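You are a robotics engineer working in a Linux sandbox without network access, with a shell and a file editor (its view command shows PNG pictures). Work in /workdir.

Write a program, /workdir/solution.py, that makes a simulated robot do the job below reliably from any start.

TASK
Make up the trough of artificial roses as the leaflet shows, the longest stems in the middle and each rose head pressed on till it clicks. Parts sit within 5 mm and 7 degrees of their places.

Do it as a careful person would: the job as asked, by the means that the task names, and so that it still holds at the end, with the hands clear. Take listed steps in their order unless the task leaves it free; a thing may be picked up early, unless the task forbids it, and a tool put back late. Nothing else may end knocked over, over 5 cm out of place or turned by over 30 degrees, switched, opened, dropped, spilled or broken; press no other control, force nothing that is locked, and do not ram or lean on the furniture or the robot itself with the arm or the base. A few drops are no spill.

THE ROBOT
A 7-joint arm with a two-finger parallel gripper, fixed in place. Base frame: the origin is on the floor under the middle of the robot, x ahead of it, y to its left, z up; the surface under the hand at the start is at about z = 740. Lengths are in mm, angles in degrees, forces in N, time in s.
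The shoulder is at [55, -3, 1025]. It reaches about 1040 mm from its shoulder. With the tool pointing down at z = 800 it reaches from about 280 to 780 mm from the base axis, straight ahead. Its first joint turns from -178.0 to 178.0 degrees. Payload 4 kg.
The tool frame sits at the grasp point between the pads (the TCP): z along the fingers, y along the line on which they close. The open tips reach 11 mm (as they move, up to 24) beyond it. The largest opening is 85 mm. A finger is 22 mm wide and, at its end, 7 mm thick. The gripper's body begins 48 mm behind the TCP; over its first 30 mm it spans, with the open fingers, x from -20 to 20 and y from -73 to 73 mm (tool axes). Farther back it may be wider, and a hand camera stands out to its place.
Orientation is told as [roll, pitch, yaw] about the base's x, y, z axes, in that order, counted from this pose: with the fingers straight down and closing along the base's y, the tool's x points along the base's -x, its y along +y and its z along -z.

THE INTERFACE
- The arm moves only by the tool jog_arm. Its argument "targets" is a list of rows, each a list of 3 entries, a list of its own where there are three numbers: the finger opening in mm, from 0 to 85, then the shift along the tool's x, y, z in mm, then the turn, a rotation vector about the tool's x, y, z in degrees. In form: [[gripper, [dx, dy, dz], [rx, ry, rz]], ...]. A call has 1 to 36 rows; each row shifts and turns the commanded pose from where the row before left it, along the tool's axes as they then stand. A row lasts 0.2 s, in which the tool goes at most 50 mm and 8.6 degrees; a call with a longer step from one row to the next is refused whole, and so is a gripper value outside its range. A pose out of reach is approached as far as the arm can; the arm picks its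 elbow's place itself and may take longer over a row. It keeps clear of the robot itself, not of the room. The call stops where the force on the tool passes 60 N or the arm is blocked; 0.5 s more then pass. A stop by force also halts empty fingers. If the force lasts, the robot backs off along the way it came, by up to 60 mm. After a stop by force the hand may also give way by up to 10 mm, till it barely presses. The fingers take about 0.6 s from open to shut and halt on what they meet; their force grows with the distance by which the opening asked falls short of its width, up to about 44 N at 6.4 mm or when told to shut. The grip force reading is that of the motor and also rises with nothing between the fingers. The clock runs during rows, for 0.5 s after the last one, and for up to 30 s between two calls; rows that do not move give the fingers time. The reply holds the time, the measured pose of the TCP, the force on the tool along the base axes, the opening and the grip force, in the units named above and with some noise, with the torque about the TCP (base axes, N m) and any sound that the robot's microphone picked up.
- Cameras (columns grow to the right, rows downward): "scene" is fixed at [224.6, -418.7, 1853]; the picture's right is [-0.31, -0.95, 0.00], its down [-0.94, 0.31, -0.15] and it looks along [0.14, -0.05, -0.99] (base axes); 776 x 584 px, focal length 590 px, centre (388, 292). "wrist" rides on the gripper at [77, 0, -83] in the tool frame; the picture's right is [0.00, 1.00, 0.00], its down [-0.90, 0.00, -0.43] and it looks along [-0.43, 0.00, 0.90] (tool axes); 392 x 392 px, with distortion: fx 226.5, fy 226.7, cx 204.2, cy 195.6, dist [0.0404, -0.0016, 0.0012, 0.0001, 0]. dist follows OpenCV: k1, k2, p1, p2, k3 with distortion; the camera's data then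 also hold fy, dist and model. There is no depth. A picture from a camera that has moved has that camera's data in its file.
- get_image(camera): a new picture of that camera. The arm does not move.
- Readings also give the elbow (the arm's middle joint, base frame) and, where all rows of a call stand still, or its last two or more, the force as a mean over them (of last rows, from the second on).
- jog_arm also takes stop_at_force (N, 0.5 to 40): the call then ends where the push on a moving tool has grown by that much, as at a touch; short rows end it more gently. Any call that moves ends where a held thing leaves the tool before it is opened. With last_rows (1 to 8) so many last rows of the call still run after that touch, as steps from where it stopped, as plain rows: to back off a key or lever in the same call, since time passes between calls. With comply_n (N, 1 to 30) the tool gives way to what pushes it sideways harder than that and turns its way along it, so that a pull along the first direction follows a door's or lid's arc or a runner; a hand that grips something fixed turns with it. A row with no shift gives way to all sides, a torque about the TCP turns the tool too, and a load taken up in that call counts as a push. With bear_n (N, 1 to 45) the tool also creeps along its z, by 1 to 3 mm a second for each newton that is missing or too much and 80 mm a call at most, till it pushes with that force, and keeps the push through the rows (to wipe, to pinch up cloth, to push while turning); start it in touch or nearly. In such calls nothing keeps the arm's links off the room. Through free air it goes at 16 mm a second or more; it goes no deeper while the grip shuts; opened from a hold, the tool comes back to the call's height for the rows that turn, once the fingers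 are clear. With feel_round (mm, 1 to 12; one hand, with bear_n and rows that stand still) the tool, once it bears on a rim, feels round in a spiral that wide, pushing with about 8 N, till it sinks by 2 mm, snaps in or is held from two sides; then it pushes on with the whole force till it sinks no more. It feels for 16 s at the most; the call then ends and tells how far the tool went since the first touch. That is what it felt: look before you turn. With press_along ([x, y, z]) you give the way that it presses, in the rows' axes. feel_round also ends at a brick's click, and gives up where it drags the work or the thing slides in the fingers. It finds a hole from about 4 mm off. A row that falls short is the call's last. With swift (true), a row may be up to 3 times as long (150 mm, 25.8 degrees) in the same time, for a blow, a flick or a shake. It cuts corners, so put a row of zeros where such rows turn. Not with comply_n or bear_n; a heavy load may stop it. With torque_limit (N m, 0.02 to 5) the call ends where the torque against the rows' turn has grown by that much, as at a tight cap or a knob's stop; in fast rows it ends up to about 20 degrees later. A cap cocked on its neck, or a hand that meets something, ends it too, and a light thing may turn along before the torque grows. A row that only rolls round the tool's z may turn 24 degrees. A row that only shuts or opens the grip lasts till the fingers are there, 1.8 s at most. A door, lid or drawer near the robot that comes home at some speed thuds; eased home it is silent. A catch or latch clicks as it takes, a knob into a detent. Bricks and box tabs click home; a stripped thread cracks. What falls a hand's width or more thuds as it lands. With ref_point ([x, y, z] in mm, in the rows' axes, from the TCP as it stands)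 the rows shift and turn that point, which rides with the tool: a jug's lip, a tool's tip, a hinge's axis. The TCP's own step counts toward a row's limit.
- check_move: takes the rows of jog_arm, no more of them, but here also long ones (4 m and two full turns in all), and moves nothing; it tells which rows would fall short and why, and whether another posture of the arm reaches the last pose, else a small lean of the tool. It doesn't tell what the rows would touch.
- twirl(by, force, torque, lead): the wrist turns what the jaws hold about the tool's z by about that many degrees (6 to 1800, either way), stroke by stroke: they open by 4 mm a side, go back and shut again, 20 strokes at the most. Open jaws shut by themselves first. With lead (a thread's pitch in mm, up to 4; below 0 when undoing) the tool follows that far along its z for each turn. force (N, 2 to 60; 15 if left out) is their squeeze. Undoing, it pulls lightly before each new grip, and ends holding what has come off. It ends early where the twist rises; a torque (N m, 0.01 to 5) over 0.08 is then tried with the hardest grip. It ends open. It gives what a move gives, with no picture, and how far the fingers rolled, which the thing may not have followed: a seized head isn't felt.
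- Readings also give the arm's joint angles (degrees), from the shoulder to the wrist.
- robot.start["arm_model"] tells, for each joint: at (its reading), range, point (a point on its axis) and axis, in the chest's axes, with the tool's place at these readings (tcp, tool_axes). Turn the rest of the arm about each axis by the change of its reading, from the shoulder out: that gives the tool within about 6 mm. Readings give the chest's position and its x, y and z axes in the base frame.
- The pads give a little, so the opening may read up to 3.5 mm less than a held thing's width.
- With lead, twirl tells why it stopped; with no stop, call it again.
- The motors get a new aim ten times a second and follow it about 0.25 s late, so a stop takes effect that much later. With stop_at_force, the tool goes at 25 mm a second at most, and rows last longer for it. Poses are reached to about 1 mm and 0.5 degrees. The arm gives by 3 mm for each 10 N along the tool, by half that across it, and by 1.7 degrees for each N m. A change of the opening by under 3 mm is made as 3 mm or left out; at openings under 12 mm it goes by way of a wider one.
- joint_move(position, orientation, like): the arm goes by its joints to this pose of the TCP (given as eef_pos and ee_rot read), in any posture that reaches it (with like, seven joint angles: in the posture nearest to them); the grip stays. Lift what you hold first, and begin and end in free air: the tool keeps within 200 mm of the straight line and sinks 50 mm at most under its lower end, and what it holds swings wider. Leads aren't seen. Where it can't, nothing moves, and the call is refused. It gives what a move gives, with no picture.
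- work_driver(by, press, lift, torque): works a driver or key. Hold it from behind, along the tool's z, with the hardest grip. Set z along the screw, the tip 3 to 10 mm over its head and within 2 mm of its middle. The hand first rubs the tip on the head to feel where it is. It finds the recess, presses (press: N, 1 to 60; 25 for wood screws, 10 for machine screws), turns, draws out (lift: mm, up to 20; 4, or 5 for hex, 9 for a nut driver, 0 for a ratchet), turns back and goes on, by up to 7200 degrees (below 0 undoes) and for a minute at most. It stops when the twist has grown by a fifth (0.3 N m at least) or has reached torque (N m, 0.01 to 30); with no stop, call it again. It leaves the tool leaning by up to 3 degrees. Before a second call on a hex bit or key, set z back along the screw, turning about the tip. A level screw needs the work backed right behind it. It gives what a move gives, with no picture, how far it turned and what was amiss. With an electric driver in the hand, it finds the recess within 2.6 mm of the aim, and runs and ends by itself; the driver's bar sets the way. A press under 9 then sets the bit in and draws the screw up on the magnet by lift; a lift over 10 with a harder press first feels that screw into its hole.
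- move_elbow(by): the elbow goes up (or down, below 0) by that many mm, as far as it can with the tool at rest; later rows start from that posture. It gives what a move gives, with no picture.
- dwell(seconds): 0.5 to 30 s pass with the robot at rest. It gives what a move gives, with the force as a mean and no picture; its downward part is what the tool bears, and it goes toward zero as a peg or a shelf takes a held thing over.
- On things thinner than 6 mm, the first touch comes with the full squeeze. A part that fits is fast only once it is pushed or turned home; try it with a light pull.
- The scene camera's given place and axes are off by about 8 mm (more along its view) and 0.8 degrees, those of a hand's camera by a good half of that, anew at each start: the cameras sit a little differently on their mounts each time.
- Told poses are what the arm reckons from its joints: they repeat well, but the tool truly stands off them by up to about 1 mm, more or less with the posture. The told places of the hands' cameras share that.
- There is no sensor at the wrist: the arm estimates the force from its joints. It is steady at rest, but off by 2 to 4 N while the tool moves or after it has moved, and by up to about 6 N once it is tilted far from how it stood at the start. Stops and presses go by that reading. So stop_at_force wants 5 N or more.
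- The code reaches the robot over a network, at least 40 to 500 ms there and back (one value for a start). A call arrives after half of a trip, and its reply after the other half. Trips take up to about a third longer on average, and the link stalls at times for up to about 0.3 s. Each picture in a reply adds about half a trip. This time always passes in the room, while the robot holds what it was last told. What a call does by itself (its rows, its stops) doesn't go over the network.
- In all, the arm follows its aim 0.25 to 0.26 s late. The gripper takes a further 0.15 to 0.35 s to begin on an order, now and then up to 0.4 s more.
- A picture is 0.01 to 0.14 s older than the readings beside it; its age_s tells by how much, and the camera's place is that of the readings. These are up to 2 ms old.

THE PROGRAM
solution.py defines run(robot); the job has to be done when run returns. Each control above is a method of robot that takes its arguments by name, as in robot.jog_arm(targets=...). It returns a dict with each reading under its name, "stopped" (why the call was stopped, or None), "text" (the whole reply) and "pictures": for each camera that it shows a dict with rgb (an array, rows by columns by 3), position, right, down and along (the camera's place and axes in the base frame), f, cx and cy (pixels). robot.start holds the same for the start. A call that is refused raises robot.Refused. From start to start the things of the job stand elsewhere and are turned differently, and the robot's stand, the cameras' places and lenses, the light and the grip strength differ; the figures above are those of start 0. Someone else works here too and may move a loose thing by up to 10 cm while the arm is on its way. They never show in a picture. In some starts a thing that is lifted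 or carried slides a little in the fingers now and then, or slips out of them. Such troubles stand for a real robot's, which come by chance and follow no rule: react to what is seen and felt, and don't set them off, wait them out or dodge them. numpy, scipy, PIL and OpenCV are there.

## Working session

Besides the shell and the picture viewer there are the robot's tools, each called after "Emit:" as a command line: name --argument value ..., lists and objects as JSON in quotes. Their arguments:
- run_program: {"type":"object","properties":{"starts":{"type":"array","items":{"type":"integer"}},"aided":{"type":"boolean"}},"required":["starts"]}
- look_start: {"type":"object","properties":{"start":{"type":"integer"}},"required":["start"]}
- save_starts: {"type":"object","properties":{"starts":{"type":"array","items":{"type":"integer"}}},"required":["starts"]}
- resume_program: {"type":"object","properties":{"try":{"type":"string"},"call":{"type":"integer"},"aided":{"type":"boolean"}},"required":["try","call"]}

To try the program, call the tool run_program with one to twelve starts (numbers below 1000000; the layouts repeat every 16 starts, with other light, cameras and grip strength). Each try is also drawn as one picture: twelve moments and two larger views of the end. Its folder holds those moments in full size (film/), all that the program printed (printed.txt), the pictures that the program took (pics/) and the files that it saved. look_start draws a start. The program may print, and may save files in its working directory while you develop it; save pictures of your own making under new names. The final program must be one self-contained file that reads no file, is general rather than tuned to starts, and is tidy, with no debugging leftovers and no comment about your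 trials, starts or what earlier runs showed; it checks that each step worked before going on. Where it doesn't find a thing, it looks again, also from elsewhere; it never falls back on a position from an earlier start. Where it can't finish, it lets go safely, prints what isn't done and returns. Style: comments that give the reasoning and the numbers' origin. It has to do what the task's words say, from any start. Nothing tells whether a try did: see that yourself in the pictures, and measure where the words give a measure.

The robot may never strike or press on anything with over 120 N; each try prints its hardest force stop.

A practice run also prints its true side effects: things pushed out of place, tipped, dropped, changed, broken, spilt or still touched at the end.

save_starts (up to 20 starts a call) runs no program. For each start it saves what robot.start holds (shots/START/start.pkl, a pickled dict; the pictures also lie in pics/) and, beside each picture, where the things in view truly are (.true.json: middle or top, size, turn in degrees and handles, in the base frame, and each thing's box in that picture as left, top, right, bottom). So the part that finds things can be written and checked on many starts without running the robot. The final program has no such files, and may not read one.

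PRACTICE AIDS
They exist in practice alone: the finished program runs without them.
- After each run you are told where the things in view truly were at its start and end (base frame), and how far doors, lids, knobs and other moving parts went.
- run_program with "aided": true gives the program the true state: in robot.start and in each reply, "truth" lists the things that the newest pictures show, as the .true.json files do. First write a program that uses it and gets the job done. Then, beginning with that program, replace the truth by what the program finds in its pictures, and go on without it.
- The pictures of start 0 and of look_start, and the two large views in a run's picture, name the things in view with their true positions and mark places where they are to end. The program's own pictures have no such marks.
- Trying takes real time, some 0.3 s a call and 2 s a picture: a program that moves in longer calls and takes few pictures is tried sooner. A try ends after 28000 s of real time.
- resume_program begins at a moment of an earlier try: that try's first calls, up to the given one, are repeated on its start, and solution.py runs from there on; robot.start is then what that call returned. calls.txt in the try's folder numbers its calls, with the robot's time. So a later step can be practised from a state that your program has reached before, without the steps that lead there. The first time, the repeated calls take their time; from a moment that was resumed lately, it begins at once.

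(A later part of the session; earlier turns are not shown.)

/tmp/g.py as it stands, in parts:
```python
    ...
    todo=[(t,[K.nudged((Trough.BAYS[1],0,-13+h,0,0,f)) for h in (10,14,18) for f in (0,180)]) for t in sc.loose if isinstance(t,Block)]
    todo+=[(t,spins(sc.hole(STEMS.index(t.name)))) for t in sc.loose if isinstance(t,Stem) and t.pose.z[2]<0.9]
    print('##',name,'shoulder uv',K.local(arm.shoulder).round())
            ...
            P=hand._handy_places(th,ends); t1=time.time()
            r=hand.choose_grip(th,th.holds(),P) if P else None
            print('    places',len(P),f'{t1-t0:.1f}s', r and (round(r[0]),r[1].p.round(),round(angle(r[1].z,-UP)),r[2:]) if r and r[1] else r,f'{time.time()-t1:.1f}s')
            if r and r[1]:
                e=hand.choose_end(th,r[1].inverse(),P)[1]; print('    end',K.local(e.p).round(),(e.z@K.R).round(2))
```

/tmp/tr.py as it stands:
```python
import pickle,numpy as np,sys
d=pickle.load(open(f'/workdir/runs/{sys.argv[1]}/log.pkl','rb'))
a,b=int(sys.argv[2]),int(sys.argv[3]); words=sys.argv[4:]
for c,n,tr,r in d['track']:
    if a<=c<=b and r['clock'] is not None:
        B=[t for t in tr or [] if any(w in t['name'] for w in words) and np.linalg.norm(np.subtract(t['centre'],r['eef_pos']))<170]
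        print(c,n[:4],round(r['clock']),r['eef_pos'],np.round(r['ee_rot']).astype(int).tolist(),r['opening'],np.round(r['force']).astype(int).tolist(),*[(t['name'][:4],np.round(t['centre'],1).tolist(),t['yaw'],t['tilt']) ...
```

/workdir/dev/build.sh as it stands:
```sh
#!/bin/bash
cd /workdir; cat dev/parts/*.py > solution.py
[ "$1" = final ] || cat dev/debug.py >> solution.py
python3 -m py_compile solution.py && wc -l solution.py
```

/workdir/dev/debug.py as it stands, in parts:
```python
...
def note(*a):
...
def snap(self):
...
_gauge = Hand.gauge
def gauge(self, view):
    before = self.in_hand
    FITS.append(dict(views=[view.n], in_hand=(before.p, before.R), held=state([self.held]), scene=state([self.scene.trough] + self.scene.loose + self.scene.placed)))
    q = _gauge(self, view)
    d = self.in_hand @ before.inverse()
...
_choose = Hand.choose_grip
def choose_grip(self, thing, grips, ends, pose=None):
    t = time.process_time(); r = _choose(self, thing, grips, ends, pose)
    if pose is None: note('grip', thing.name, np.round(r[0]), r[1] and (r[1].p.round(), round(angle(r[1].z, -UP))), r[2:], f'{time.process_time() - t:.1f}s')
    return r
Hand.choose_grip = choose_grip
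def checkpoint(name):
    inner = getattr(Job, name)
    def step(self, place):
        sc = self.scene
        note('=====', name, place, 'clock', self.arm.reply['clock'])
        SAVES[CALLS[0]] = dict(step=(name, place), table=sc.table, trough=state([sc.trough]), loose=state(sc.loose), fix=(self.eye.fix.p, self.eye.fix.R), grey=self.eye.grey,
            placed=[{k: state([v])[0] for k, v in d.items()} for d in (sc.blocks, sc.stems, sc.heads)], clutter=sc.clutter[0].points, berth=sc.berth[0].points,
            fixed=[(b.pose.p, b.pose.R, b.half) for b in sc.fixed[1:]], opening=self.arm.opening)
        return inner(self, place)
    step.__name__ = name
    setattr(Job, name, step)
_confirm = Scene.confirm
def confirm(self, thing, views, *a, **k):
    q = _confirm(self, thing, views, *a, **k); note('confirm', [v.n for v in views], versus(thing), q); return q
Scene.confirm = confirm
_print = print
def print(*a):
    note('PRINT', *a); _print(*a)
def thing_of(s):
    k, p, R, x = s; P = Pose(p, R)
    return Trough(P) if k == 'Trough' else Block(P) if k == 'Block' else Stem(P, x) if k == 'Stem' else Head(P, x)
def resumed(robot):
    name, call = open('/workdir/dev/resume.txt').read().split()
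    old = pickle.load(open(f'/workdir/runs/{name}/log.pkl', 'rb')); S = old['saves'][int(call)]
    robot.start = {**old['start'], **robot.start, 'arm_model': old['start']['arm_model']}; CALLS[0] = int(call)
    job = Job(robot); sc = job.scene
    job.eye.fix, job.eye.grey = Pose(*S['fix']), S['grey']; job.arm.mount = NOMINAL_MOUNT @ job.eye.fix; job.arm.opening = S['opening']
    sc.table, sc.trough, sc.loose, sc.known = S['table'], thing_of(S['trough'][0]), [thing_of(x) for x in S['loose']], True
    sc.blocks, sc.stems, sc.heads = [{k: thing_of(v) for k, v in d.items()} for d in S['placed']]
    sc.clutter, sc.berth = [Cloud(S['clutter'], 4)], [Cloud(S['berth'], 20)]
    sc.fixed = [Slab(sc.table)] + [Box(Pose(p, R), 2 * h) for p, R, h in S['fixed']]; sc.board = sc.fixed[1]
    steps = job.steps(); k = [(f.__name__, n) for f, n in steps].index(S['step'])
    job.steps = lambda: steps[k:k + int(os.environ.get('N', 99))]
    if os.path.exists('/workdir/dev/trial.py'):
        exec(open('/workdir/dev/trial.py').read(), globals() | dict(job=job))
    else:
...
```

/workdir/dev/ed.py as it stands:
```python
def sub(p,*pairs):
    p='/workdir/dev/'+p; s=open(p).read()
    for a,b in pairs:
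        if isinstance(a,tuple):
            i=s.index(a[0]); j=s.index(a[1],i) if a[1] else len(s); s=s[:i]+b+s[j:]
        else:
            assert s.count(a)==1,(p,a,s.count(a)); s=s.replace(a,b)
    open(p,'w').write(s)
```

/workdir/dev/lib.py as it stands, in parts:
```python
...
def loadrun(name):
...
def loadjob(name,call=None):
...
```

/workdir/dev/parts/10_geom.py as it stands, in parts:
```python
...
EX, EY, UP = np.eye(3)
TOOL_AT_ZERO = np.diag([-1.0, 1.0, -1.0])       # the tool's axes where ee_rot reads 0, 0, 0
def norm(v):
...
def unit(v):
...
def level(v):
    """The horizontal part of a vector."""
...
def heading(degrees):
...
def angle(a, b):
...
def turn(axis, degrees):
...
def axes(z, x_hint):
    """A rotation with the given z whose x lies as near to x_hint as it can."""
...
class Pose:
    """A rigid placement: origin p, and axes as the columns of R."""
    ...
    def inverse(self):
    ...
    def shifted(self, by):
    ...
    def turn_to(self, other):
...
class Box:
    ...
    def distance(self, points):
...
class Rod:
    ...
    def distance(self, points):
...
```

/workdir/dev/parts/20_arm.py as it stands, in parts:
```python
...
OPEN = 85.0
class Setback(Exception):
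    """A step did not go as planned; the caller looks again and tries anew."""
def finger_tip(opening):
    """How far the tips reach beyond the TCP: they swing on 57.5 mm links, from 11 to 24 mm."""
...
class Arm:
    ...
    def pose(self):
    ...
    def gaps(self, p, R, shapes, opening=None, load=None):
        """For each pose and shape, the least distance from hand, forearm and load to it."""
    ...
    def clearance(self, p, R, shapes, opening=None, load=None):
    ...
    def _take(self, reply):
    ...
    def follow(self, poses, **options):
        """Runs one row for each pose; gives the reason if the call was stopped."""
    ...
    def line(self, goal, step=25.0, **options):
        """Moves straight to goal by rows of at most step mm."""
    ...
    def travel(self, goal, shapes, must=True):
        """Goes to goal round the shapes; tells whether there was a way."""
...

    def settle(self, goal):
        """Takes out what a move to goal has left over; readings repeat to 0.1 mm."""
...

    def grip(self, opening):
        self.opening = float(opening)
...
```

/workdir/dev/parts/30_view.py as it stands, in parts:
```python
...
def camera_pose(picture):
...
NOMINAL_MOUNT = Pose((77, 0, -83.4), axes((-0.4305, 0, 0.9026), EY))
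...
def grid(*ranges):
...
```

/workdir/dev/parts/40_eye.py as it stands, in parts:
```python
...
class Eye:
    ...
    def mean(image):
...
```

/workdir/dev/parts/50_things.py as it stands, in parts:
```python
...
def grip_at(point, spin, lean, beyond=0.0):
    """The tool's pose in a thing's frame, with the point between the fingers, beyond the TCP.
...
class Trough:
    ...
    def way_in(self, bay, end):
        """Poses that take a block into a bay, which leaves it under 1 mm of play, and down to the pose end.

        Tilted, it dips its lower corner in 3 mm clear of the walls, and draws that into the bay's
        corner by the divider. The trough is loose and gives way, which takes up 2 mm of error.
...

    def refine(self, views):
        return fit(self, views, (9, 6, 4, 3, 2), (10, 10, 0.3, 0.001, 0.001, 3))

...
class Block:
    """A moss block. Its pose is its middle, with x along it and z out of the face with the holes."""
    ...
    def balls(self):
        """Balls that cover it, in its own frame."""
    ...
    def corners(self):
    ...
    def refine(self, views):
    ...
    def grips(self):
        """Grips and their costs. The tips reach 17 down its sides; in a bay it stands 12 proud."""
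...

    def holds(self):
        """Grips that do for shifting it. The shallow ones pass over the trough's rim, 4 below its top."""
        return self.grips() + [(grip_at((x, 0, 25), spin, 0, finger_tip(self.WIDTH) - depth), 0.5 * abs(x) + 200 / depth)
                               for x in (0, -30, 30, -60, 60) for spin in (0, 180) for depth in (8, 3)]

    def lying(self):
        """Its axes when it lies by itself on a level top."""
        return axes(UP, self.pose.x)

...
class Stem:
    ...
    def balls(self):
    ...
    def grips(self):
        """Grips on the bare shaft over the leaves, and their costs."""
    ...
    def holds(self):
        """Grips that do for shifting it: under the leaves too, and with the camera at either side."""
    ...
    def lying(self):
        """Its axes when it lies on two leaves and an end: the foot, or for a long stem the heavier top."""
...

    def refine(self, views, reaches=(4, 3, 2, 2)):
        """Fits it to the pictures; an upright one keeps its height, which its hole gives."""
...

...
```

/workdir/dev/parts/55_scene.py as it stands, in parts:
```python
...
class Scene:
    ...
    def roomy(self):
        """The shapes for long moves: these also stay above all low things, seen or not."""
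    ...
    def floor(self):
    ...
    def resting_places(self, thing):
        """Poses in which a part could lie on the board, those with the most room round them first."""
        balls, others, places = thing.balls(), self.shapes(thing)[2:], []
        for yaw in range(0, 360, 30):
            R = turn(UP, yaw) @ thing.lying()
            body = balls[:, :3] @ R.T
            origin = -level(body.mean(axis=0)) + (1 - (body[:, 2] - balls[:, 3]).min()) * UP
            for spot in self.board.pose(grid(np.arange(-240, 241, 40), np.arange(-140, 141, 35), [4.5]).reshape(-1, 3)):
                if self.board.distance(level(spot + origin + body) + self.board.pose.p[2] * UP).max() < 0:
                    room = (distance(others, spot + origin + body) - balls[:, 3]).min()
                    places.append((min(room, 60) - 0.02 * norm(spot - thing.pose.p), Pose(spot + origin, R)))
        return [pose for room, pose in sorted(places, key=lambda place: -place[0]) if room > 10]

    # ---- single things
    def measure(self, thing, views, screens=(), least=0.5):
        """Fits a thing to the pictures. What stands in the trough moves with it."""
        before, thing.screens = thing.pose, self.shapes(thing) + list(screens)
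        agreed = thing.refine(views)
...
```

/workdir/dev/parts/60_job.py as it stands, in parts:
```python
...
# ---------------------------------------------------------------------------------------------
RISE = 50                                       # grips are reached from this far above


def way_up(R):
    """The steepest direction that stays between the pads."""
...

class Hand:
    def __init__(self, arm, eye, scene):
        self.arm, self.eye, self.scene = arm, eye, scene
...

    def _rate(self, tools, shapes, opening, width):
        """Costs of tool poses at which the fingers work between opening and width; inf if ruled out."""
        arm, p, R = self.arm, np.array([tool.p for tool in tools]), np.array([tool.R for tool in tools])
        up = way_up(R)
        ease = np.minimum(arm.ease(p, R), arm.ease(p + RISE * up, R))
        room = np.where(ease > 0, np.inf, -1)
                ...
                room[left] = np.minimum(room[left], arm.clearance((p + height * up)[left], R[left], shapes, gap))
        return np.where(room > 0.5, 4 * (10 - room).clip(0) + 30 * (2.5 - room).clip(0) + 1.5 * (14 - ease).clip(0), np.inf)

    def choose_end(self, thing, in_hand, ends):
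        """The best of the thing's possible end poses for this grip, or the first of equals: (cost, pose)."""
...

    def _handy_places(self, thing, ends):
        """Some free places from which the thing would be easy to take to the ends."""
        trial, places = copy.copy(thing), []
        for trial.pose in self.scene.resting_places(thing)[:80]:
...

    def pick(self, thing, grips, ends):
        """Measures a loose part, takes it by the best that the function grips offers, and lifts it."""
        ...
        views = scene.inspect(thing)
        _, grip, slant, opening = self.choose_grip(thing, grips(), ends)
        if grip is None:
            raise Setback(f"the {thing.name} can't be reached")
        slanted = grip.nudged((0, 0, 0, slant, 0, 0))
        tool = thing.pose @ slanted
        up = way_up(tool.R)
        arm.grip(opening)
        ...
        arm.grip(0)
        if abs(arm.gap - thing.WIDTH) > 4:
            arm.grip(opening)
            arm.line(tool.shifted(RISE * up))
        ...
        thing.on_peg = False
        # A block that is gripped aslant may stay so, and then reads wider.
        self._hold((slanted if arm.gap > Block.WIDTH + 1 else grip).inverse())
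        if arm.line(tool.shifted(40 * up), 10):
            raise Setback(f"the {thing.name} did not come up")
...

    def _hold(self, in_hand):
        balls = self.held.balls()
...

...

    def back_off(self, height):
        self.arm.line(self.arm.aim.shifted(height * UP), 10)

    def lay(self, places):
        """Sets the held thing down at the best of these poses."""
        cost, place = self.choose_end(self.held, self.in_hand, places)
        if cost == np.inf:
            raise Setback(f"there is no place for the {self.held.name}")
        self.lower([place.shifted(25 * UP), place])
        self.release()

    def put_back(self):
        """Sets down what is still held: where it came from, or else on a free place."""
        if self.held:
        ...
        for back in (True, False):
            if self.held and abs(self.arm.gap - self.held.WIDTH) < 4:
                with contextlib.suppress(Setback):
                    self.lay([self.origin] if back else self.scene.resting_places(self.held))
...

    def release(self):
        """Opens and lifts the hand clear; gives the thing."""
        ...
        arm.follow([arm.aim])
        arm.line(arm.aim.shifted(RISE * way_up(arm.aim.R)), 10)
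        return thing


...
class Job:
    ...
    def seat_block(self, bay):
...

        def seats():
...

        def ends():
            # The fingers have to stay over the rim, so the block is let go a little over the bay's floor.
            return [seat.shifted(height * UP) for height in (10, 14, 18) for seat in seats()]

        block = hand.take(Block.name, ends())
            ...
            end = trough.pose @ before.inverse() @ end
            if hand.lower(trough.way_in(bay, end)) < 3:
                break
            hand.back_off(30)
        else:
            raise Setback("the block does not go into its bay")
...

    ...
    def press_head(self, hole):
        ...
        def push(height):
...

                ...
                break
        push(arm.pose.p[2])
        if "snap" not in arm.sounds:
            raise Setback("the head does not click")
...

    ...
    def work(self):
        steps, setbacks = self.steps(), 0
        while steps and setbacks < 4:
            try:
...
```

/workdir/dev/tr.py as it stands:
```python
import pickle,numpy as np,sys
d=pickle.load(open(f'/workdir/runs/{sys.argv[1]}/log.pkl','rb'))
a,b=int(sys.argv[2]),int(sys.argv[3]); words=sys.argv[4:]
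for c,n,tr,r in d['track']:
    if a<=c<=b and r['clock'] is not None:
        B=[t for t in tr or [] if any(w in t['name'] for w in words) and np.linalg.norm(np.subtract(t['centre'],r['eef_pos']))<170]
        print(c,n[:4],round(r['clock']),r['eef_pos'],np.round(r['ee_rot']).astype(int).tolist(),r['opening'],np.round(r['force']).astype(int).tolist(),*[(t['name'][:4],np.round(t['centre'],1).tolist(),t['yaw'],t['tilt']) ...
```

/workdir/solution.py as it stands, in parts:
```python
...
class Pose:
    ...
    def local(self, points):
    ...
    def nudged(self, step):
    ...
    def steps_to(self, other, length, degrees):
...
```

Emit:
resume_program --try "016_start3" --call 48

```text
start 3: the program ran to its end; ended at 155 s after 69 calls; force stops 0; side effects: none; picture: runs/017_start3/film.png
truly, at the start (base frame, mm): moss block middle [416.0, -351.0, 774.0], turned -19.0 degrees; moss block middle [483.0, -617.0, 774.0], turned -135.0 degrees; short stem middle [621.0, -82.0, 756.0], turned 88.0 degrees; medium stem middle [621.0, -202.0, 831.0], turned -135.0 degrees; long stem middle [625.0, -314.0, 845.0], turned -135.0 degrees; long stem middle [568.0, -255.0, 846.0], turned -135.0 degrees; medium stem middle [677.0, -259.0, 831.0], turned -135.0 degrees; short stem middle [491.0, -259.0, 765.0], turned -172.0 degrees; yellow rose head middle [254.0, -566.0, 787.0], turned -135.0 degrees; pink rose head middle [258.0, -675.0, 787.0], turned -135.0 degrees; white rose head middle [198.0, -509.0, 787.0], turned -135.0 degrees; white rose head middle [201.0, -619.0, 787.0], turned -135.0 degrees; pink rose head middle [145.0, -562.0, 787.0], turned -135.0 degrees; yellow rose head middle [311.0, -622.0, 787.0], turned -135.0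 degrees; flower kit board middle [449.0, -449.0, 758.0], turned -135.0 degrees; flower trough middle [486.0, -486.0, 772.0], turned -135.0 degrees
truly, at the end (base frame, mm): moss block middle [416.0, -351.0, 774.0], turned -19.0 degrees; moss block middle [483.0, -617.0, 774.0], turned -135.0 degrees; short stem middle [621.0, -82.0, 756.0], turned 88.0 degrees; medium stem middle [621.0, -202.0, 831.0], turned -135.0 degrees; long stem middle [625.0, -314.0, 845.0], turned -135.0 degrees; long stem middle [568.0, -255.0, 846.0], turned -135.0 degrees; medium stem middle [677.0, -259.0, 831.0], turned -135.0 degrees; short stem middle [491.0, -259.0, 765.0], turned -172.0 degrees; yellow rose head middle [254.0, -566.0, 787.0], turned -135.0 degrees; pink rose head middle [258.0, -675.0, 787.0], turned -135.0 degrees; white rose head middle [198.0, -509.0, 787.0], turned -135.0 degrees; white rose head middle [201.0, -619.0, 787.0], turned -135.0 degrees; pink rose head middle [145.0, -562.0, 787.0], turned -135.0 degrees; yellow rose head middle [311.0, -622.0, 787.0], turned -135.0 degrees; flower trough middle [486.0, -486.0, 772.0], turned -135.0 degrees; flower kit board middle [449.0, -449.0, 758.0], turned -135.0 degrees
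pics 0 calls 117 cpu 0 wall 82 clock []
```

```bash
cd /workdir; cat runs/017_start3/notes.txt | sed 's/, /,/g'
```

```text
[51|p-1] arrive [0.4,-0.0,0.0]
[65|p-1] rad 1:[0.1,-0.7,-0.1] 2:[0.5,-0.1,0.0] 3:[0.0,0.2,-0.1] 4:[-0.5,-0.7,-0.4] 6:[-0.4,-0.5,-0.2] 10:[0.3,0.8,1.5] 9:[0.9,0.3,0.7] 8:[0.4,0.6,0.9] 7:[0.0,0.4,1.0] 6:[1.0,0.2,0.8] 4:[-0.2,0.5,0.6] 0:[0.3,0.7,0.6] -10:[0.2,-0.1,-0.1] 0:[-0.4,-0.0,-0.1]
[79|p-1] tan 1:[0.3,-0.3,0.4] 2:[0.1,0.4,0.2] 3:[0.1,0.7,0.3] 4:[1.0,0.8,0.4] 6:[0.1,0.4,0.2] 10:[0.8,0.3,0.8] 9:[-0.1,0.2,0.6] 8:[0.7,0.7,1.0] 7:[0.9,0.4,0.6] 6:[-0.1,0.6,0.5] 4:[0.2,0.5,1.0] 0:[0.8,0.1,0.6] -10:[0.4,0.5,0.1] 0:[0.5,-0.1,1.1]
[93|p-1] up 1:[0.5,-0.2,-0.2] 2:[0.4,0.0,0.3] 3:[0.5,0.0,0.4] 4:[0.5,0.0,0.6] 6:[0.5,0.0,0.6] 10:[0.3,-0.1,0.3] 9:[0.2,0.2,0.5] 8:[0.4,0.1,0.5] 7:[0.4,0.2,0.7] 6:[0.2,-0.1,0.1] 4:[0.2,0.0,0.8] 0:[0.2,0.2,0.4] -10:[0.5,0.5,-0.7] 0:[0.5,-0.1,-0.5]
[117|p-1] from[ 3. -0. 10.] [0.1,0.6,-0.5] wait [0.2,0.4,-0.5] dither [0.0,0.4,-0.3]
from[ 6. -5.  5.] [-0.4,0.5,-0.5] wait [-0.3,0.4,-0.6] dither [0.1,0.2,-0.3]
from[  6.  23. -11.] [0.1,0.2,0.5] wait [0.2,-0.1,0.5] dither [0.5,0.4,0.9]
from[ -9. -19.   1.] [0.1,-0.8,0.3] wait [0.1,-0.1,0.3] dither [0.9,0.2,0.0]
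from[-25. -24. -19.] [0.5,0.0,-0.3] wait [0.3,0.1,0.6] dither [0.5,0.5,0.9]
from[ -3. -13.  -5.] [0.2,-0.9,0.1] wait [0.2,-0.7,0.5] dither [0.6,0.6,0.6]
```

```bash
cd /workdir; cat > /tmp/k.py <<'EOF'
import sys; sys.path.insert(0,'dev')
from lib import *
for name in ['016_start3','016_start4','016_start5','016_start8','016_start10','016_start12']:
    d,V=loadrun(name)
    E=np.array([np.r_[(v.read.inverse()@v.tool).p,v.read.turn_to(v.tool)] for v in V])
    print(name,E.mean(0).round(2),E.std(0).round(2))
    s=d['start']; r=Pose(s['eef_pos'],Rotation.from_euler('xyz',s['ee_rot'],degrees=True).as_matrix()@TOOL_AT_ZERO)
    m=r.inverse()@camera_pose(s['pictures']['wrist']); print('    ',m.p.round(2),NOMINAL_MOUNT.turn_to(m).round(2), d['log'][-1]['fix'][0].round(1))
EOF
python3 /tmp/k.py; python3 dev/tr.py 016_start5 66 86 block trough | cut -c1-220
```

```text
016_start3 [ 0.2   0.16 -0.06 -0.01  0.02  0.03] [0.45 0.56 0.36 0.07 0.05 0.05]
     [ 77.1  -0.8 -83.3] [ 0.01 -0.06 -0.01] [ 1.4  2.8 -0.7]
016_start4 [-0.14  0.24 -0.03 -0.01  0.02 -0.03] [0.47 0.37 0.29 0.05 0.05 0.04]
     [ 77.5  -0.1 -83.6] [ 0.04 -0.   -0.03] [-0.5  0.2  4.5]
016_start5 [-0.27  0.01 -0.13 -0.01  0.    0.03] [0.4  0.44 0.28 0.06 0.04 0.05]
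     [ 76.8   0.6 -83.3] [-0.    0.01  0.03] [-1.7  1.8 -0.4]
016_start8 [-0.25  0.16  0.03 -0.03 -0.01 -0.08] [0.53 0.4  0.31 0.07 0.09 0.05]
     [ 76.95  -0.2  -83.53] [ 0.14 -0.01 -0.05] [-0.  -1.7 -2.9]
016_start10 [-0.37 -0.07  0.   -0.   -0.   -0.01] [0.46 0.45 0.32 0.05 0.05 0.04]
     [ 76.7    0.53 -83.4 ] [0.05 0.01 0.04] [ 2.8 -1.4 -4. ]
016_start12 [ 0.12 -0.05  0.06  0.04 -0.    0.05] [0.37 0.48 0.27 0.08 0.1  0.07]
     [ 76.7  -0.5 -83.4] [-0.04  0.01  0.08] [2.2 2.4 9.5]
66 jog_ 108 [435.6, -410.8, 893.4] [0, 1, 45] 49.9 [0, 0, 1] ('moss', [435.0, -412.0, 865.0], 45.0, 0)
67 move 109 [435.6, -410.8, 893.5] [0, 1, 45] 49.9 [0, 0, 1] ('moss', [435.0, -412.0, 865.0], 45.0, 0)
69 jog_ 110 [432.9, -463.0, 871.5] [-6, -2, 46] 49.9 [-1, 0, 0] ('moss', [435.0, -465.0, 843.0], 45.0, 6) ('flow', [380.0, -521.0, 772.0], -135.0, 0)
70 jog_ 111 [433.0, -463.6, 859.7] [-6, -2, 46] 49.9 [1, 0, 0] ('moss', [435.0, -466.0, 832.0], 45.0, 6) ('flow', [380.0, -521.0, 772.0], -135.0, 0)
71 jog_ 112 [433.0, -463.7, 859.9] [-6, -2, 46] 49.9 [1, 0, 0] ('moss', [435.0, -466.0, 832.0], 45.0, 6) ('flow', [380.0, -521.0, 772.0], -135.0, 0)
72 jog_ 114 [432.4, -462.4, 859.9] [-6, -2, 46] 49.9 [-1, -2, -1] ('moss', [435.0, -465.0, 832.0], 45.0, 6) ('flow', [380.0, -521.0, 772.0], -135.0, 0)
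73 jog_ 118 [433.2, -465.2, 845.6] [0, 0, 45] 49.9 [4, 0, -2] ('moss', [433.0, -466.0, 817.0], 45.0, 0) ('flow', [380.0, -521.0, 772.0], -135.0, 0)
74 jog_ 120 [433.0, -465.3, 877.1] [0, 0, 45] 49.9 [1, -2, 0] ('moss', [432.0, -466.0, 849.0], 45.0, 0) ('flow', [379.0, -521.0, 772.0], -135.0, 0)
75 jog_ 121 [489.2, -465.0, 893.9] [1, 1, 45] 49.9 [-2, 1, -1] ('moss', [488.0, -466.0, 866.0], 45.0, 1)
77 jog_ 124 [434.7, -411.3, 893.2] [0, 1, 45] 49.9 [-1, -2, 1] ('moss', [434.0, -412.0, 865.0], 45.0, 0)
78 move 125 [434.8, -411.5, 893.5] [0, 1, 45] 49.9 [-1, -2, 1] ('moss', [434.0, -412.0, 865.0], 45.0, 0)
80 jog_ 126 [432.7, -462.7, 871.4] [-6, -2, 45] 49.9 [-1, -2, 0] ('moss', [435.0, -465.0, 843.0], 45.0, 6) ('flow', [379.0, -521.0, 772.0], -135.0, 0)
81 move 127 [432.4, -463.8, 872.3] [-6, -2, 45] 49.9 [0, -1, -1] ('moss', [435.0, -466.0, 844.0], 45.0, 6) ('flow', [379.0, -521.0, 772.0], -135.0, 0)
82 jog_ 128 [432.4, -463.1, 859.9] [-6, -2, 45] 49.9 [1, -1, 1] ('moss', [435.0, -465.0, 832.0], 45.0, 6) ('flow', [379.0, -521.0, 772.0], -135.0, 0)
83 jog_ 129 [432.4, -463.2, 860.2] [-6, -2, 45] 49.9 [1, -1, 1] ('moss', [435.0, -465.0, 832.0], 45.0, 6) ('flow', [379.0, -521.0, 772.0], -135.0, 0)
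84 jog_ 130 [432.4, -463.3, 860.1] [-6, -2, 46] 49.9 [0, -1, 1] ('moss', [435.0, -465.0, 832.0], 46.0, 6) ('flow', [379.0, -521.0, 772.0], -135.0, 0)
85 jog_ 135 [433.6, -465.1, 829.4] [0, 0, 45] 49.9 [0, -1, 0] ('moss', [433.0, -466.0, 801.0], 45.0, 0) ('flow', [379.0, -521.0, 772.0], -135.0, 0)
86 jog_ 136 [433.4, -465.0, 829.2] [0, 0, 45] 60.5 [-1, -1, 1] ('moss', [433.0, -466.0, 782.0], 45.0, 0) ('flow', [379.0, -521.0, 772.0], -135.0, 0)
```

```bash
cd /workdir; cat > dev/trial.py <<'EOF'
arm=job.arm; sc=job.scene
p=np.array([539.,-432.,900.]); goal=Pose(p,axes(-UP,heading(45+180)))
arm.travel(goal,sc.roomy())
rad=unit(level(p)); tan=np.cross(UP,rad); B=np.array([rad,tan,UP])
def err(g,m): return np.r_[(B@(m.p-g.p)).round(1)].tolist()
def pic():
    r=arm.robot.get_image(camera='wrist'); return camera_pose(r['pictures']['wrist'])@NOMINAL_MOUNT.inverse()
for k in range(4):
    v=arm.rng.normal(0,25,3); v[2]=abs(v[2]); arm.line(goal.shifted(v)); arm.line(goal); out=[f'r{err(goal,arm.pose)}']
    for j in range(3):
        out.append(f'p{err(goal,pic())}')
        arm._take(arm.robot.dwell(seconds=0.5 if j<2 else 3)); out.append(f'd{err(goal,arm.pose)}')
    out.append(f'p{err(goal,pic())}')
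    for j in range(2):
        arm.follow([goal]); out.append(f'j{err(goal,arm.pose)}')
    note(' '.join(out))
EOF
```

```text
(no output)
```

Emit:
resume_program --try "016_start3" --call 48

```text
start 3: the program ran to its end; ended at 119 s after 47 calls; force stops 0; side effects: none; picture: runs/018_start3/film.png
truly, at the start (base frame, mm): moss block middle [416.0, -351.0, 774.0], turned -19.0 degrees; moss block middle [483.0, -617.0, 774.0], turned -135.0 degrees; short stem middle [621.0, -82.0, 756.0], turned 88.0 degrees; medium stem middle [621.0, -202.0, 831.0], turned -135.0 degrees; long stem middle [625.0, -314.0, 845.0], turned -135.0 degrees; long stem middle [568.0, -255.0, 846.0], turned -135.0 degrees; medium stem middle [677.0, -259.0, 831.0], turned -135.0 degrees; short stem middle [491.0, -259.0, 765.0], turned -172.0 degrees; yellow rose head middle [254.0, -566.0, 787.0], turned -135.0 degrees; pink rose head middle [258.0, -675.0, 787.0], turned -135.0 degrees; white rose head middle [198.0, -509.0, 787.0], turned -135.0 degrees; white rose head middle [201.0, -619.0, 787.0], turned -135.0 degrees; pink rose head middle [145.0, -562.0, 787.0], turned -135.0 degrees; yellow rose head middle [311.0, -622.0, 787.0], turned -135.0 degrees; flower kit board middle [449.0, -449.0, 758.0], turned -135.0 degrees; flower trough middle [486.0, -486.0, 772.0], turned -135.0 degrees
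truly, at the end (base frame, mm): moss block middle [416.0, -351.0, 774.0], turned -19.0 degrees; moss block middle [483.0, -617.0, 774.0], turned -135.0 degrees; short stem middle [621.0, -82.0, 756.0], turned 88.0 degrees; medium stem middle [621.0, -202.0, 831.0], turned -135.0 degrees; long stem middle [625.0, -314.0, 845.0], turned -135.0 degrees; long stem middle [568.0, -255.0, 846.0], turned -135.0 degrees; medium stem middle [677.0, -259.0, 831.0], turned -135.0 degrees; short stem middle [491.0, -259.0, 765.0], turned -172.0 degrees; yellow rose head middle [254.0, -566.0, 787.0], turned -135.0 degrees; pink rose head middle [258.0, -675.0, 787.0], turned -135.0 degrees; white rose head middle [198.0, -509.0, 787.0], turned -135.0 degrees; white rose head middle [201.0, -619.0, 787.0], turned -135.0 degrees; pink rose head middle [145.0, -562.0, 787.0], turned -135.0 degrees; yellow rose head middle [311.0, -622.0, 787.0], turned -135.0 degrees; flower trough middle [486.0, -486.0, 772.0], turned -135.0 degrees; flower kit board middle [449.0, -449.0, 758.0], turned -135.0 degrees
pics 0 calls 95 cpu 0 wall 55 clock []
```

```bash
cd /workdir; cat runs/018_start3/notes.txt | sed 's/, /,/g' | grep -v dwell
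```

```text
[62|p-1] r[0.3,-0.1,0.7] p[0.7,-0.6,0.7] d[0.3,-0.2,0.5] p[0.7,-0.8,0.7] d[0.3,-0.2,0.5] p[0.6,-0.8,0.7] d[0.3,-0.2,0.5] p[0.7,-0.8,0.7] j[0.3,-0.2,0.5] j[0.3,-0.2,0.5]
[73|p-1] r[0.1,0.3,0.9] p[0.5,-0.3,1.2] d[0.2,0.3,0.9] p[0.5,-0.3,1.0] d[0.2,0.3,1.0] p[0.6,-0.3,1.1] d[0.2,0.3,1.0] p[0.5,-0.3,1.1] j[0.2,0.3,1.0] j[0.2,0.3,0.9]
[84|p-1] r[0.7,0.4,1.4] p[1.0,0.2,1.6] d[0.7,0.6,1.1] p[1.0,0.2,1.4] d[0.7,0.6,1.1] p[1.0,0.2,1.4] d[0.7,0.6,1.1] p[1.0,0.2,1.4] j[0.7,0.6,1.1] j[0.7,0.6,1.1]
[95|p-1] r[0.3,0.7,0.1] p[0.6,-0.0,0.7] d[0.3,0.5,0.6] p[0.5,-0.2,0.9] d[0.3,0.5,0.6] p[0.5,-0.2,0.9] d[0.3,0.5,0.6] p[0.5,-0.2,0.9] j[0.3,0.5,0.6] j[0.3,0.5,0.6]
```

```bash
cd /workdir; cat > /tmp/e.py <<'EOF'
import sys; sys.path.insert(0,'dev')
from ed import sub
sub('parts/50_things.py',
(("""        Tilted, it dips its lower corner""","""    def refine(self, views):
        return fit(self, views, (9, 6"""),
'''        Tilted, it dips its lowest corner in, well clear of the walls, and draws that into the bay's
        corner by the divider. The trough is loose and gives way, which takes up 2 mm of error.
        It then comes just off the walls, which would hold it by friction, and levels out.
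        """
        out = np.sign(self.BAYS[bay])
        rest = self.pose.inverse() @ end
        corner = rest.p - Block.SIZE / 2 * (out, 1, 1)
        # The corner's distances from the two walls, its height over the rim, and how much of the tilt is left.
        stages = [(3.5, 3.5, 6, 1), (3.5, 3.5, -4.5, 1), (-1.7, -1.4, -4.5, 1), (-0.8, -0.8, -4.5, 1),
                  (-0.8, -0.8, -5.5, 0), (-0.8, -0.8, corner[2], 0)]
        return [self.pose @ Pose((corner[0] + out * x, corner[1] + y, z)).nudged((0, 0, 0, 9 * tilt, -4.5 * out * tilt, 0))
                @ rest.shifted(-corner) for x, y, z, tilt in stages]

'''),
(("""    def holds(self):
        \"\"\"Grips that do for shifting it. The shallow""","""    def lying(self):
        \"\"\"Its axes when it lies by itself"""),
'''    def holds(self):
        """Grips that do for shifting it: aslant for more reach, or so shallow that they pass over the rim."""
        shallow = [(grip_at((x, 0, 25), spin, 0, finger_tip(self.WIDTH) - depth), 0.5 * abs(x) + 200 / depth)
                   for x in (0, -30, 30, -60, 60) for spin in (0, 180) for depth in (8, 3)]
        return shallow + [(grip.nudged((0, 0, 0, slant, 0, 0)), cost + 3 * abs(slant))
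                          for grip, cost in self.grips() for slant in (0, -5, 5, -10, 10, -15, 15)]

'''),
("""    def refine(self, views, reaches=(4, 3, 2, 2)):""","""    def refine(self, views, reaches=(6, 4, 3, 2, 2)):"""),
)
sub('parts/20_arm.py',
(("""    def settle(self, goal)""","""    def grip(self"""),""),
)
sub('parts/60_job.py',
(("""    def choose_grip(self""","""    def _handy_places"""),
'''    def choose_grip(self, thing, grips, ends, pose=None):
        """The best grip that also suits one of the end poses: (cost, grip, opening).

        With pose, the thing is thought to be there.
        """
        tools = [(pose or thing.pose) @ grip for grip, _ in grips]
        shapes, choices = self.scene.shapes(thing), []
        for narrow, opening in enumerate(thing.OPENINGS):
            costs = self._rate(tools, shapes, opening, thing.WIDTH)
            choices += [(cost + own + 12 * narrow, grip, opening) for cost, (grip, own) in zip(costs, grips)]
        best = (np.inf, None, OPEN)
        for cost, grip, opening in sorted(choices, key=lambda choice: choice[0])[:100]:
            if cost >= best[0]:
                break
            cost += self.choose_end(thing, grip.inverse(), ends)[0]
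            if cost < best[0]:
                best = (cost, grip, opening)
        return best

    def take(self, name, ends):
        """Picks up the handiest loose part of that name, gripped so that it can go to one of the ends.

        A part that is awkward to grip is first laid down at a better place, and so is one that lies on it.
        """
        scene = self.scene
        for shifts_left in (3, 2, 1, 0):
            rated = [(self.choose_grip(thing, thing.grips(), ends)[0], thing) for thing in scene.loose if thing.name == name]
            cost, thing = min(rated, key=lambda pair: min(pair[0], 500) + 100 * len(scene.lying_on(pair[1])))
            plans = [(other, scene.resting_places(other)[:40], np.inf) for other in scene.lying_on(thing)]
            if cost > 75:
                plans.append((thing, self._handy_places(thing, ends), cost - 30))
            plans = [(part, places) for part, places, most in plans
                     if places and self.choose_grip(part, part.holds(), places)[0] < most]
            if not (plans and shifts_left):
                break
            part, places = plans[0]
            self.pick(part, part.holds, places)
            scene.loose.append(self.lay(places))
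        return self.pick(thing, thing.grips, ends)

'''),
("""        _, grip, slant, opening = self.choose_grip(thing, grips(), ends)""","""        _, grip, opening = self.choose_grip(thing, grips(), ends)"""),
("""        slanted = grip.nudged((0, 0, 0, slant, 0, 0))
        tool = thing.pose @ slanted
""","""        tool = thing.pose @ grip
"""),
("""        tool = thing.pose @ slanted
        arm.line(tool.shifted(RISE * up))""","""        tool = thing.pose @ grip
        arm.line(tool.shifted(RISE * up))"""),
("""        if abs(arm.gap - thing.WIDTH) > 4:
            arm.grip(opening)""","""        if not self._fills(thing):
            arm.grip(opening)"""),
("""        # A block that is gripped aslant may stay so, and then reads wider.
        self._hold((slanted if arm.gap > Block.WIDTH + 1 else grip).inverse())
""","""        self._hold(grip.inverse())
"""),
("""    def _hold(self, in_hand):""",'''    def _fills(self, thing):
        """Whether the opening fits the thing; the pads give 3.5, and a block held aslant reads wider."""
        return -4 < self.arm.gap - thing.WIDTH < 6

    def _hold(self, in_hand):'''),
(("""    def gauge(self, view):""","""    def back_off("""),
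'''    def gauge(self, view, screens=()):
        """Measures how the thing sits: the pads let it slide along them and turn between them."""
        thing, best = self.held, (0.3, view.tool @ self.in_hand)
        thing.screens = list(screens)
        for pivot, slide in itertools.product((0, -7, 7, -14, 14, -21, 21), (0, 8)):
            thing.pose = (view.tool.nudged((0, 0, 0, 0, pivot, 0)) @ self.in_hand).shifted(-slide * UP)
            agreed = fit(thing, [view], (12, 8, 5, 3, 3, 2), (3, 0.5, 3, 0.5, 3, 0.5), view.tool)
            if agreed > best[0] + 0.05:
                best = (agreed, thing.pose)
            if agreed > 0.55:
                break
        thing.pose = best[1]
        self._hold(view.tool.inverse() @ thing.pose)
        return best[0]

    def lower(self, path, force=7):
        """Takes the held thing through the poses of a path until it bears; gives the height that is left."""
        arm, tools = self.arm, [pose @ self.in_hand.inverse() for pose in path]
        arm.travel(tools[0].shifted(8 * UP), self.scene.shapes())
        self.eye.snap()                         # for where the tool truly is, to half a millimetre
        arm.line(tools[0])
        rows = [row for a, b in zip(tools, tools[1:]) for row in a.steps_to(b, 3, 1.5) + [b, b]]
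        arm.follow(rows, stop_at_force=force)
        if not self._fills(self.held):
            raise Setback(f"the {self.held.name} has slipped out")
        return (arm.pose.p - tools[-1].p)[2]

'''),
("""        self.lower([place.shifted(25 * UP), place])
        self.release()
""","""        self.lower([place.shifted(25 * UP), place])
        thing = self.release()
        thing.pose = place
        return thing
"""),
("""            if self.held and abs(self.arm.gap - self.held.WIDTH) < 4:
                with""","""            if self.held and self._fills(self.held):
                with"""),
("""            if hand.lower(trough.way_in(bay, end)) < 3:
                break
            hand.back_off(30)
""","""            # Sliding the trough takes 5 N. A block that catches turns in the fingers, which only a picture tells.
            hand.lower(trough.way_in(bay, end), force=14)
            hand.gauge(self.eye.snap(), trough.shapes())
            if trough.pose.local(block.corners() - 50 * block.pose.z)[:, 2].max() < -4:
                break
            hand.back_off(50)
"""),
("""        push(arm.pose.p[2])
""","""        push(arm.pose.p[2] + 0.3)
"""),
("while steps and setbacks < 4","while steps and setbacks < 6"),
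)
sub('debug.py',
("""def gauge(self, view):""","""def gauge(self, view, *a):"""),
("q = _gauge(self, view)","q = _gauge(self, view, *a)"),
)
EOF
python3 /tmp/e.py; rm dev/trial.py; dev/build.sh; grep -n "settle" solution.py; python3 /tmp/g.py 015_start3 015_start13 016_start14 2>&1 | head -30
```

```text
2045 solution.py
## 015_start3 shoulder uv [ -45. -644.  229.]
short stem [-128. -106.  -42.] direct inf under [] 0.0s
    places 16 3.5s (102, array([ -7., -18.,  37.]), 90, (34,)) 0.9s
    end [ -41. -104.  -42.] [-0.59 -0.79  0.15]
short stem [-340. -232.  -51.] direct 122.9 under [] 0.0s
    places 16 3.5s (28, array([-11.,  11., 111.]), 90, (34,)) 0.3s
    end [  63. -176.  -42.] [-0.96 -0.23  0.15]
## 015_start13 shoulder uv [   7. -546.  230.]
moss block [ 16. 218. -32.] direct inf under [] 0.0s
    places 16 2.5s (29, array([ 0.,  0., 29.]), 5, (72,)) 1.4s
    end [  36. -157.  -20.] [-0.  0.  1.]
long stem [-218.   38.  -14.] direct inf under [] 0.1s
    places 2 10.9s (2, array([10., -3., 20.]), 108, (34,)) 0.5s
    end [ -48. -122.   -9.] [ 0.98 -0.   -0.19]
medium stem [-319.   92.  -43.] direct 125.1 under [] 0.1s
    places 16 4.8s (74, array([-14.,  14., 141.]), 90, (22,)) 0.2s
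    end [-41. -96. -41.] [-0.57 -0.81  0.15]
## 016_start14 shoulder uv [ -44. -593.  229.]
long stem [-174. -151.  -23.] direct inf under [] 0.1s
    places 0 25.0s None 0.0s
```

```bash
cd /workdir; cat > /tmp/e.py <<'EOF'
import sys; sys.path.insert(0,'dev')
from ed import sub
sub('parts/60_job.py',
(("""        up = way_up(R)
        ease =""","""        return np.where(room > 0.5, 4"""),
'''        up, back = way_up(R), -R[..., 2]
        ease = np.min([arm.ease(p + way, R) for way in (0, RISE * up, CLEAR * back)], axis=0)
        room = np.where(ease > 0, np.inf, -1)
        for way, gap in [(0, width)] + [(way, opening) for way in (0, 12 * up, 28 * up, RISE * up, CLEAR * back)]:
            left = room > 0.5
            if left.any():
                room[left] = np.minimum(room[left], arm.clearance((p + way)[left], R[left], shapes, gap))
'''),
("""RISE = 50                                       # grips are reached from this far above
""","""RISE = 50                                       # grips are reached from this far above
CLEAR = 45                                      # and left by going back this far along the fingers
"""),
("arm.line(arm.aim.shifted(RISE * way_up(arm.aim.R)), 10)","arm.line(arm.aim.shifted(-CLEAR * arm.aim.z), 10)"),
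(("""        trial, places = copy.copy(thing), []""","""    def pick("""),
'''        trial, rated = copy.copy(thing), []
        for trial.pose in self.scene.resting_places(thing):
            grips = [(grip, cost) for grip, cost in trial.grips() if cost < 35]
            rated.append((self.choose_grip(thing, grips, ends, trial.pose)[0], trial.pose))
        return [place for cost, place in rated if cost < min(cost for cost, _ in rated) + 20]

'''),
("scene.resting_places(other)[:40]","scene.resting_places(other)"),
("""        for cost, grip, opening in sorted(choices, key=lambda choice: choice[0])[:100]:""",
"""        for cost, grip, opening in sorted(choices, key=lambda choice: choice[0])[:15 if pose else 100]:"""),
)
sub('parts/55_scene.py',
(("""        balls, others, places = thing.balls()""","""    # ---- single things"""),
'''        balls, others, places = thing.balls(), self.shapes(thing)[2:], []
        spots = self.board.pose(grid(np.arange(-240, 241, 30), np.arange(-140, 141, 20), [4.5]).reshape(-1, 1, 3))
        for yaw in range(0, 360, 30):
            R = turn(UP, yaw) @ thing.lying()
            body = balls[:, :3] @ R.T
            origins = spots - level(body.mean(axis=0)) + (1 - (body[:, 2] - balls[:, 3]).min()) * UP
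            room = (distance(others, origins + body) - balls[:, 3]).min(axis=1)
            room[self.board.distance(level(origins + body) + self.board.pose.p[2] * UP).max(axis=1) > 0] = 0
            for _ in range(3):
                k = room.argmax()
                places.append((room[k], Pose(origins[k, 0], R)))
                room[norm(spots[:, 0] - spots[k, 0]) < 50] = 0
        return [pose for room, pose in sorted(places, key=lambda place: -place[0]) if room > 10]

'''),
)
EOF
python3 /tmp/e.py; dev/build.sh; sed -i 's/spins(sc.hole(STEMS.index(t.name)))/spins(sc.hole(([k for k in range(6) if STEMS[k]==t.name and k not in sc.stems])[-1]))/' /tmp/g.py; python3 /tmp/g.py 016_start3 016_start13 016_start14 016_start12 016_start8 016_start10 2>&1 | head -50
```

```text
2048 solution.py
## 016_start3 shoulder uv [-133. -608.  229.]
short stem [-138.  -63.  -42.] direct inf under [] 0.0s
    places 10 2.4s (inf, None, 85.0) 0.3s
short stem [-366. -159.  -51.] direct inf under [] 0.0s
    places 11 2.4s (21, array([ -6., -14., 111.]), 90, (34,)) 0.3s
    end [ 35. -90. -42.] [-0.81 -0.57  0.15]
## 016_start13 shoulder uv [   8. -546.  229.]
long stem [-217.   38.  -16.] direct inf under [] 0.1s
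    places 13 4.3s (2, array([-9., -6., 20.]), 108, (34,)) 0.5s
    end [ -87. -172.  -10.] [ 0.98 -0.   -0.19]
medium stem [-318.   91.  -45.] direct 79.6 under [] 0.1s
    places 19 4.1s (69, array([ 14.,   4., 146.]), 72, (22,)) 0.3s
    end [  71. -199.  -42.] [-0.99  0.09  0.15]
## 016_start14 shoulder uv [ -44. -593.  229.]
long stem [-174. -151.  -23.] direct inf under [] 0.1s
    places 18 8.7s (39, array([ -4., -11.,  24.]), 90, (22,)) 1.1s
    end [  84. -188.   -9.] [-0.98 -0.09 -0.19]
## 016_start12 shoulder uv [ -93. -545.  230.]
long stem [-191.  -78.  -14.] direct inf under [] 0.1s
    places 14 3.9s (inf, None, 85.0) 0.9s
long stem [-256.   25.  -15.] direct inf under [] 0.1s
    places 13 4.2s (2, array([ -4., -10.,  20.]), 108, (34,)) 0.7s
    end [ 103. -214.   -9.] [-0.85  0.49 -0.19]
medium stem [-340.  -82.  -51.] direct inf under [] 0.0s
    places 15 3.9s (13, array([ 11.,  -2., 141.]), 90, (34,)) 0.3s
    end [ -65. -167.  -41.] [0.87 0.47 0.15]
short stem [-135. -218.  -42.] direct 153.3 under [] 0.1s
    places 15 2.3s (83, array([ -9., -16.,  43.]), 72, (34,)) 0.2s
    end [   4. -183.  -41.] [0.87 0.47 0.15]
## 016_start8 shoulder uv [ -41. -592.  230.]
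long stem [-230.   28.  -16.] direct inf under [] 0.1s
    places 17 5.5s (2, array([-8., -8., 20.]), 108, (34,)) 0.6s
    end [ -84. -183.   -9.] [ 0.98 -0.08 -0.19]
## 016_start10 shoulder uv [-100. -477.  230.]
long stem [-234.   12.  -16.] direct inf under [] 0.1s
    places 10 3.6s (2, array([-7., -9., 33.]), 108, (34,)) 0.3s
    end [ -53. -120.   -9.] [ 0.97 -0.14 -0.19]
```

```bash
cd /workdir; cat > /tmp/h.py <<'EOF'
import sys,time; sys.path.insert(0,'dev')
from lib import *
d,V,job=loadjob(sys.argv[1]); sc,hand,arm=job.scene,job.hand,job.arm; K=sc.trough.pose
th=min([t for t in sc.loose if isinstance(t,Stem)],key=lambda t:norm(K.local(t.pose.p)[:2]-[float(sys.argv[2]),float(sys.argv[3])]))
print(th.name,K.local(th.pose.p).round(),K.local(th.top).round())
shapes=sc.shapes(th); names=['slab','board','rack','rack','clutter']+[t.name+('' if t.pose.z[2]>0.9 else '(lying)') for t in [sc.trough]+sc.loose+sc.placed if t is not th for s in t.shapes()]
G=th.holds(); tools=[th.pose@g for g,c in G]
p=np.array([t.p for t in tools]);R=np.array([t.R for t in tools]); ease=arm.ease(p,R); up=way_up(R)
g=np.min([arm.gaps(p+w,R,shapes,o) for w,o in ((0,7),(0,22),(12*up,22),(28*up,22),(50*up,22),(-45*R[...,2],22))],0); cl=g.min(1)
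rate=hand._rate(tools,shapes,22,7)
for k in np.argsort(-np.minimum(ease,cl))[:8]:
    print('  ',G[k][0].p.round(),'own',round(G[k][1]),'lean',round(angle(G[k][0].z,-UP)),'tilt',round(angle(R[k][:,2],-UP)),'ease',ease[k].round(),'cl',cl[k].round(1),names[g[k].argmin()],rate[k].round())
EOF
python3 /tmp/h.py 016_start3 -138 -63; python3 /tmp/h.py 016_start12 -191 -78;python3 /tmp/h.py 016_start12 -135 -218; python3 /tmp/h.py 016_start13 -318 91
```

```text
short stem [-138.  -63.  -42.] [-225. -151.  -23.]
   [ -5. -19.  37.] own 35 lean 90 tilt 9 ease 20.0 cl 4.4 board 22.0
   [ -5. -19.  37.] own 35 lean 90 tilt 9 ease 32.0 cl 4.4 board 22.0
   [ -5. -19.  24.] own 35 lean 90 tilt 9 ease 19.0 cl 2.4 board 33.0
   [ -5. -19.  24.] own 35 lean 90 tilt 9 ease 33.0 cl 2.4 board 33.0
   [ -5. -18.  30.] own 35 lean 72 tilt 9 ease 12.0 cl 2.3 board 39.0
   [ -5. -18.  30.] own 35 lean 72 tilt 9 ease 12.0 cl 2.3 board 39.0
   [ -5. -18.  31.] own 40 lean 108 tilt 27 ease 11.0 cl 1.6 board 65.0
   [ -0. -19.  37.] own 44 lean 90 tilt 16 ease 41.0 cl 0.4 board inf
long stem [-191.  -78.  -14.] [-348.   19.  -14.]
   [  9. -13. 160.] own 50 lean 125 tilt 37 ease 20.0 cl 7.9 clutter 8.0
   [  9. -13. 160.] own 50 lean 125 tilt 37 ease 20.0 cl 7.9 clutter 8.0
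   [  6. -18. 165.] own 37 lean 108 tilt 18 ease 11.0 cl 7.8 clutter 13.0
   [  6. -18. 165.] own 37 lean 108 tilt 18 ease 11.0 cl 7.8 clutter 13.0
   [ 12. -11. 140.] own 59 lean 125 tilt 44 ease 36.0 cl 5.4 rack 19.0
   [ 10. -16. 165.] own 46 lean 108 tilt 23 ease 30.0 cl 5.3 clutter 19.0
   [ 10. -16. 165.] own 46 lean 108 tilt 23 ease 30.0 cl 5.3 clutter 19.0
   [ 12. -11. 160.] own 59 lean 125 tilt 44 ease 36.0 cl 5.0 clutter 20.0
short stem [-135. -218.  -42.] [-194. -110.  -23.]
   [ -9. -16.  43.] own 35 lean 72 tilt 9 ease 16.0 cl 3.9 board 25.0
   [ -1. -16. 100.] own 61 lean 125 tilt 51 ease 13.0 cl 2.0 rack 54.0
   [ -1. -16. 100.] own 61 lean 125 tilt 51 ease 13.0 cl 2.0 rack 54.0
   [ -9. -16.  30.] own 35 lean 72 tilt 9 ease 14.0 cl 1.8 board 53.0
   [ -8. -14.  48.] own 40 lean 55 tilt 26 ease 40.0 cl 1.2 board 74.0
   [ -1. -18. 105.] own 58 lean 108 tilt 39 ease 20.0 cl 1.0 rack 81.0
   [ -1. -18. 105.] own 58 lean 108 tilt 39 ease 20.0 cl 1.0 rack 81.0
   [-13. -13.  43.] own 44 lean 72 tilt 16 ease 15.0 cl 0.0 board inf
medium stem [-318.   91.  -45.] [-332.  -61.  -21.]
   [ 18.   5. 147.] own 44 lean 72 tilt 16 ease 40.0 cl 3.7 rack 25.0
   [ 18.   5. 147.] own 44 lean 72 tilt 16 ease 34.0 cl 3.7 rack 25.0
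   [ 16.   9. 147.] own 55 lean 72 tilt 29 ease 29.0 cl 3.7 rack 25.0
   [ 16.   9. 147.] own 55 lean 72 tilt 29 ease 29.0 cl 3.7 rack 25.0
   [ 19.   0. 141.] own 35 lean 90 tilt 9 ease 40.0 cl 3.5 rack 26.0
   [ 19.   0. 141.] own 35 lean 90 tilt 9 ease 14.0 cl 3.5 rack 26.0
   [ 19.   0. 147.] own 35 lean 72 tilt 9 ease 22.0 cl 3.5 rack 26.0
   [ 19.   0. 147.] own 35 lean 72 tilt 9 ease 22.0 cl 3.5 rack 26.0
```

```bash
cd /workdir; cat > /tmp/e.py <<'EOF'
import sys; sys.path.insert(0,'dev')
from ed import sub
sub('parts/60_job.py',
("""class Hand:
""",'''def raised(poses, heights=(0, 5, 10)):
    """Where a thing may be let go over these poses, so that the fingers keep off what is under it."""
    return [pose.shifted(height * UP) for height in heights for pose in poses]


class Hand:
'''),
("self.choose_grip(part, part.holds(), places)[0] < most]","self.choose_grip(part, part.holds(), raised(places))[0] < most]"),
("self.pick(part, part.holds, places)","self.pick(part, part.holds, raised(places))"),
(("""        cost, place = self.choose_end(self.held, self.in_hand, places)""","""    def put_back"""),
'''        cost, end = self.choose_end(self.held, self.in_hand, raised(places))
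        if cost == np.inf:
            raise Setback(f"there is no place for the {self.held.name}")
        self.lower([end.shifted(25 * UP), end])
        thing = self.release()
        thing.pose = min(places, key=lambda place: norm(place.p - end.p) + norm(place.turn_to(end)))
        return thing

'''),
("""        def ends():
            # The fingers have to stay over the rim, so the block is let go a little over the bay's floor.
            return [seat.shifted(height * UP) for height in (10, 14, 18) for seat in seats()]
""","""        def ends():
            return raised(seats(), (10, 14, 18))    # the fingers have to stay over the rim
"""),
)
EOF
python3 /tmp/e.py; sed -i 's/th.holds(),P)/th.holds(),raised(P))/; s/r\[1\].inverse(),P)/r[1].inverse(),raised(P))/' /tmp/g.py; dev/build.sh;  python3 /tmp/g.py 016_start3 016_start12 2>&1 | grep -v end
```

```text
2052 solution.py
## 016_start3 shoulder uv [-133. -608.  229.]
short stem [-138.  -63.  -42.] direct inf under [] 0.0s
    places 10 2.4s (57, array([ -5., -19.,  37.]), 90, (34,)) 0.3s
short stem [-366. -159.  -51.] direct inf under [] 0.0s
    places 11 2.4s (16, array([ -4., -11., 111.]), 90, (34,)) 0.3s
## 016_start12 shoulder uv [ -93. -545.  230.]
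long stem [-191.  -78.  -14.] direct inf under [] 0.1s
    places 14 3.9s (115, array([  1., -19., 171.]), 90, (34,)) 1.1s
long stem [-256.   25.  -15.] direct inf under [] 0.1s
    places 13 3.9s (2, array([ -4., -10.,  20.]), 108, (34,)) 0.6s
medium stem [-340.  -82.  -51.] direct inf under [] 0.0s
    places 15 3.7s (13, array([ 11.,  -2., 141.]), 90, (34,)) 0.3s
short stem [-135. -218.  -42.] direct 153.3 under [] 0.1s
    places 15 2.3s (59, array([ -9., -16.,  43.]), 72, (34,)) 0.2s
```

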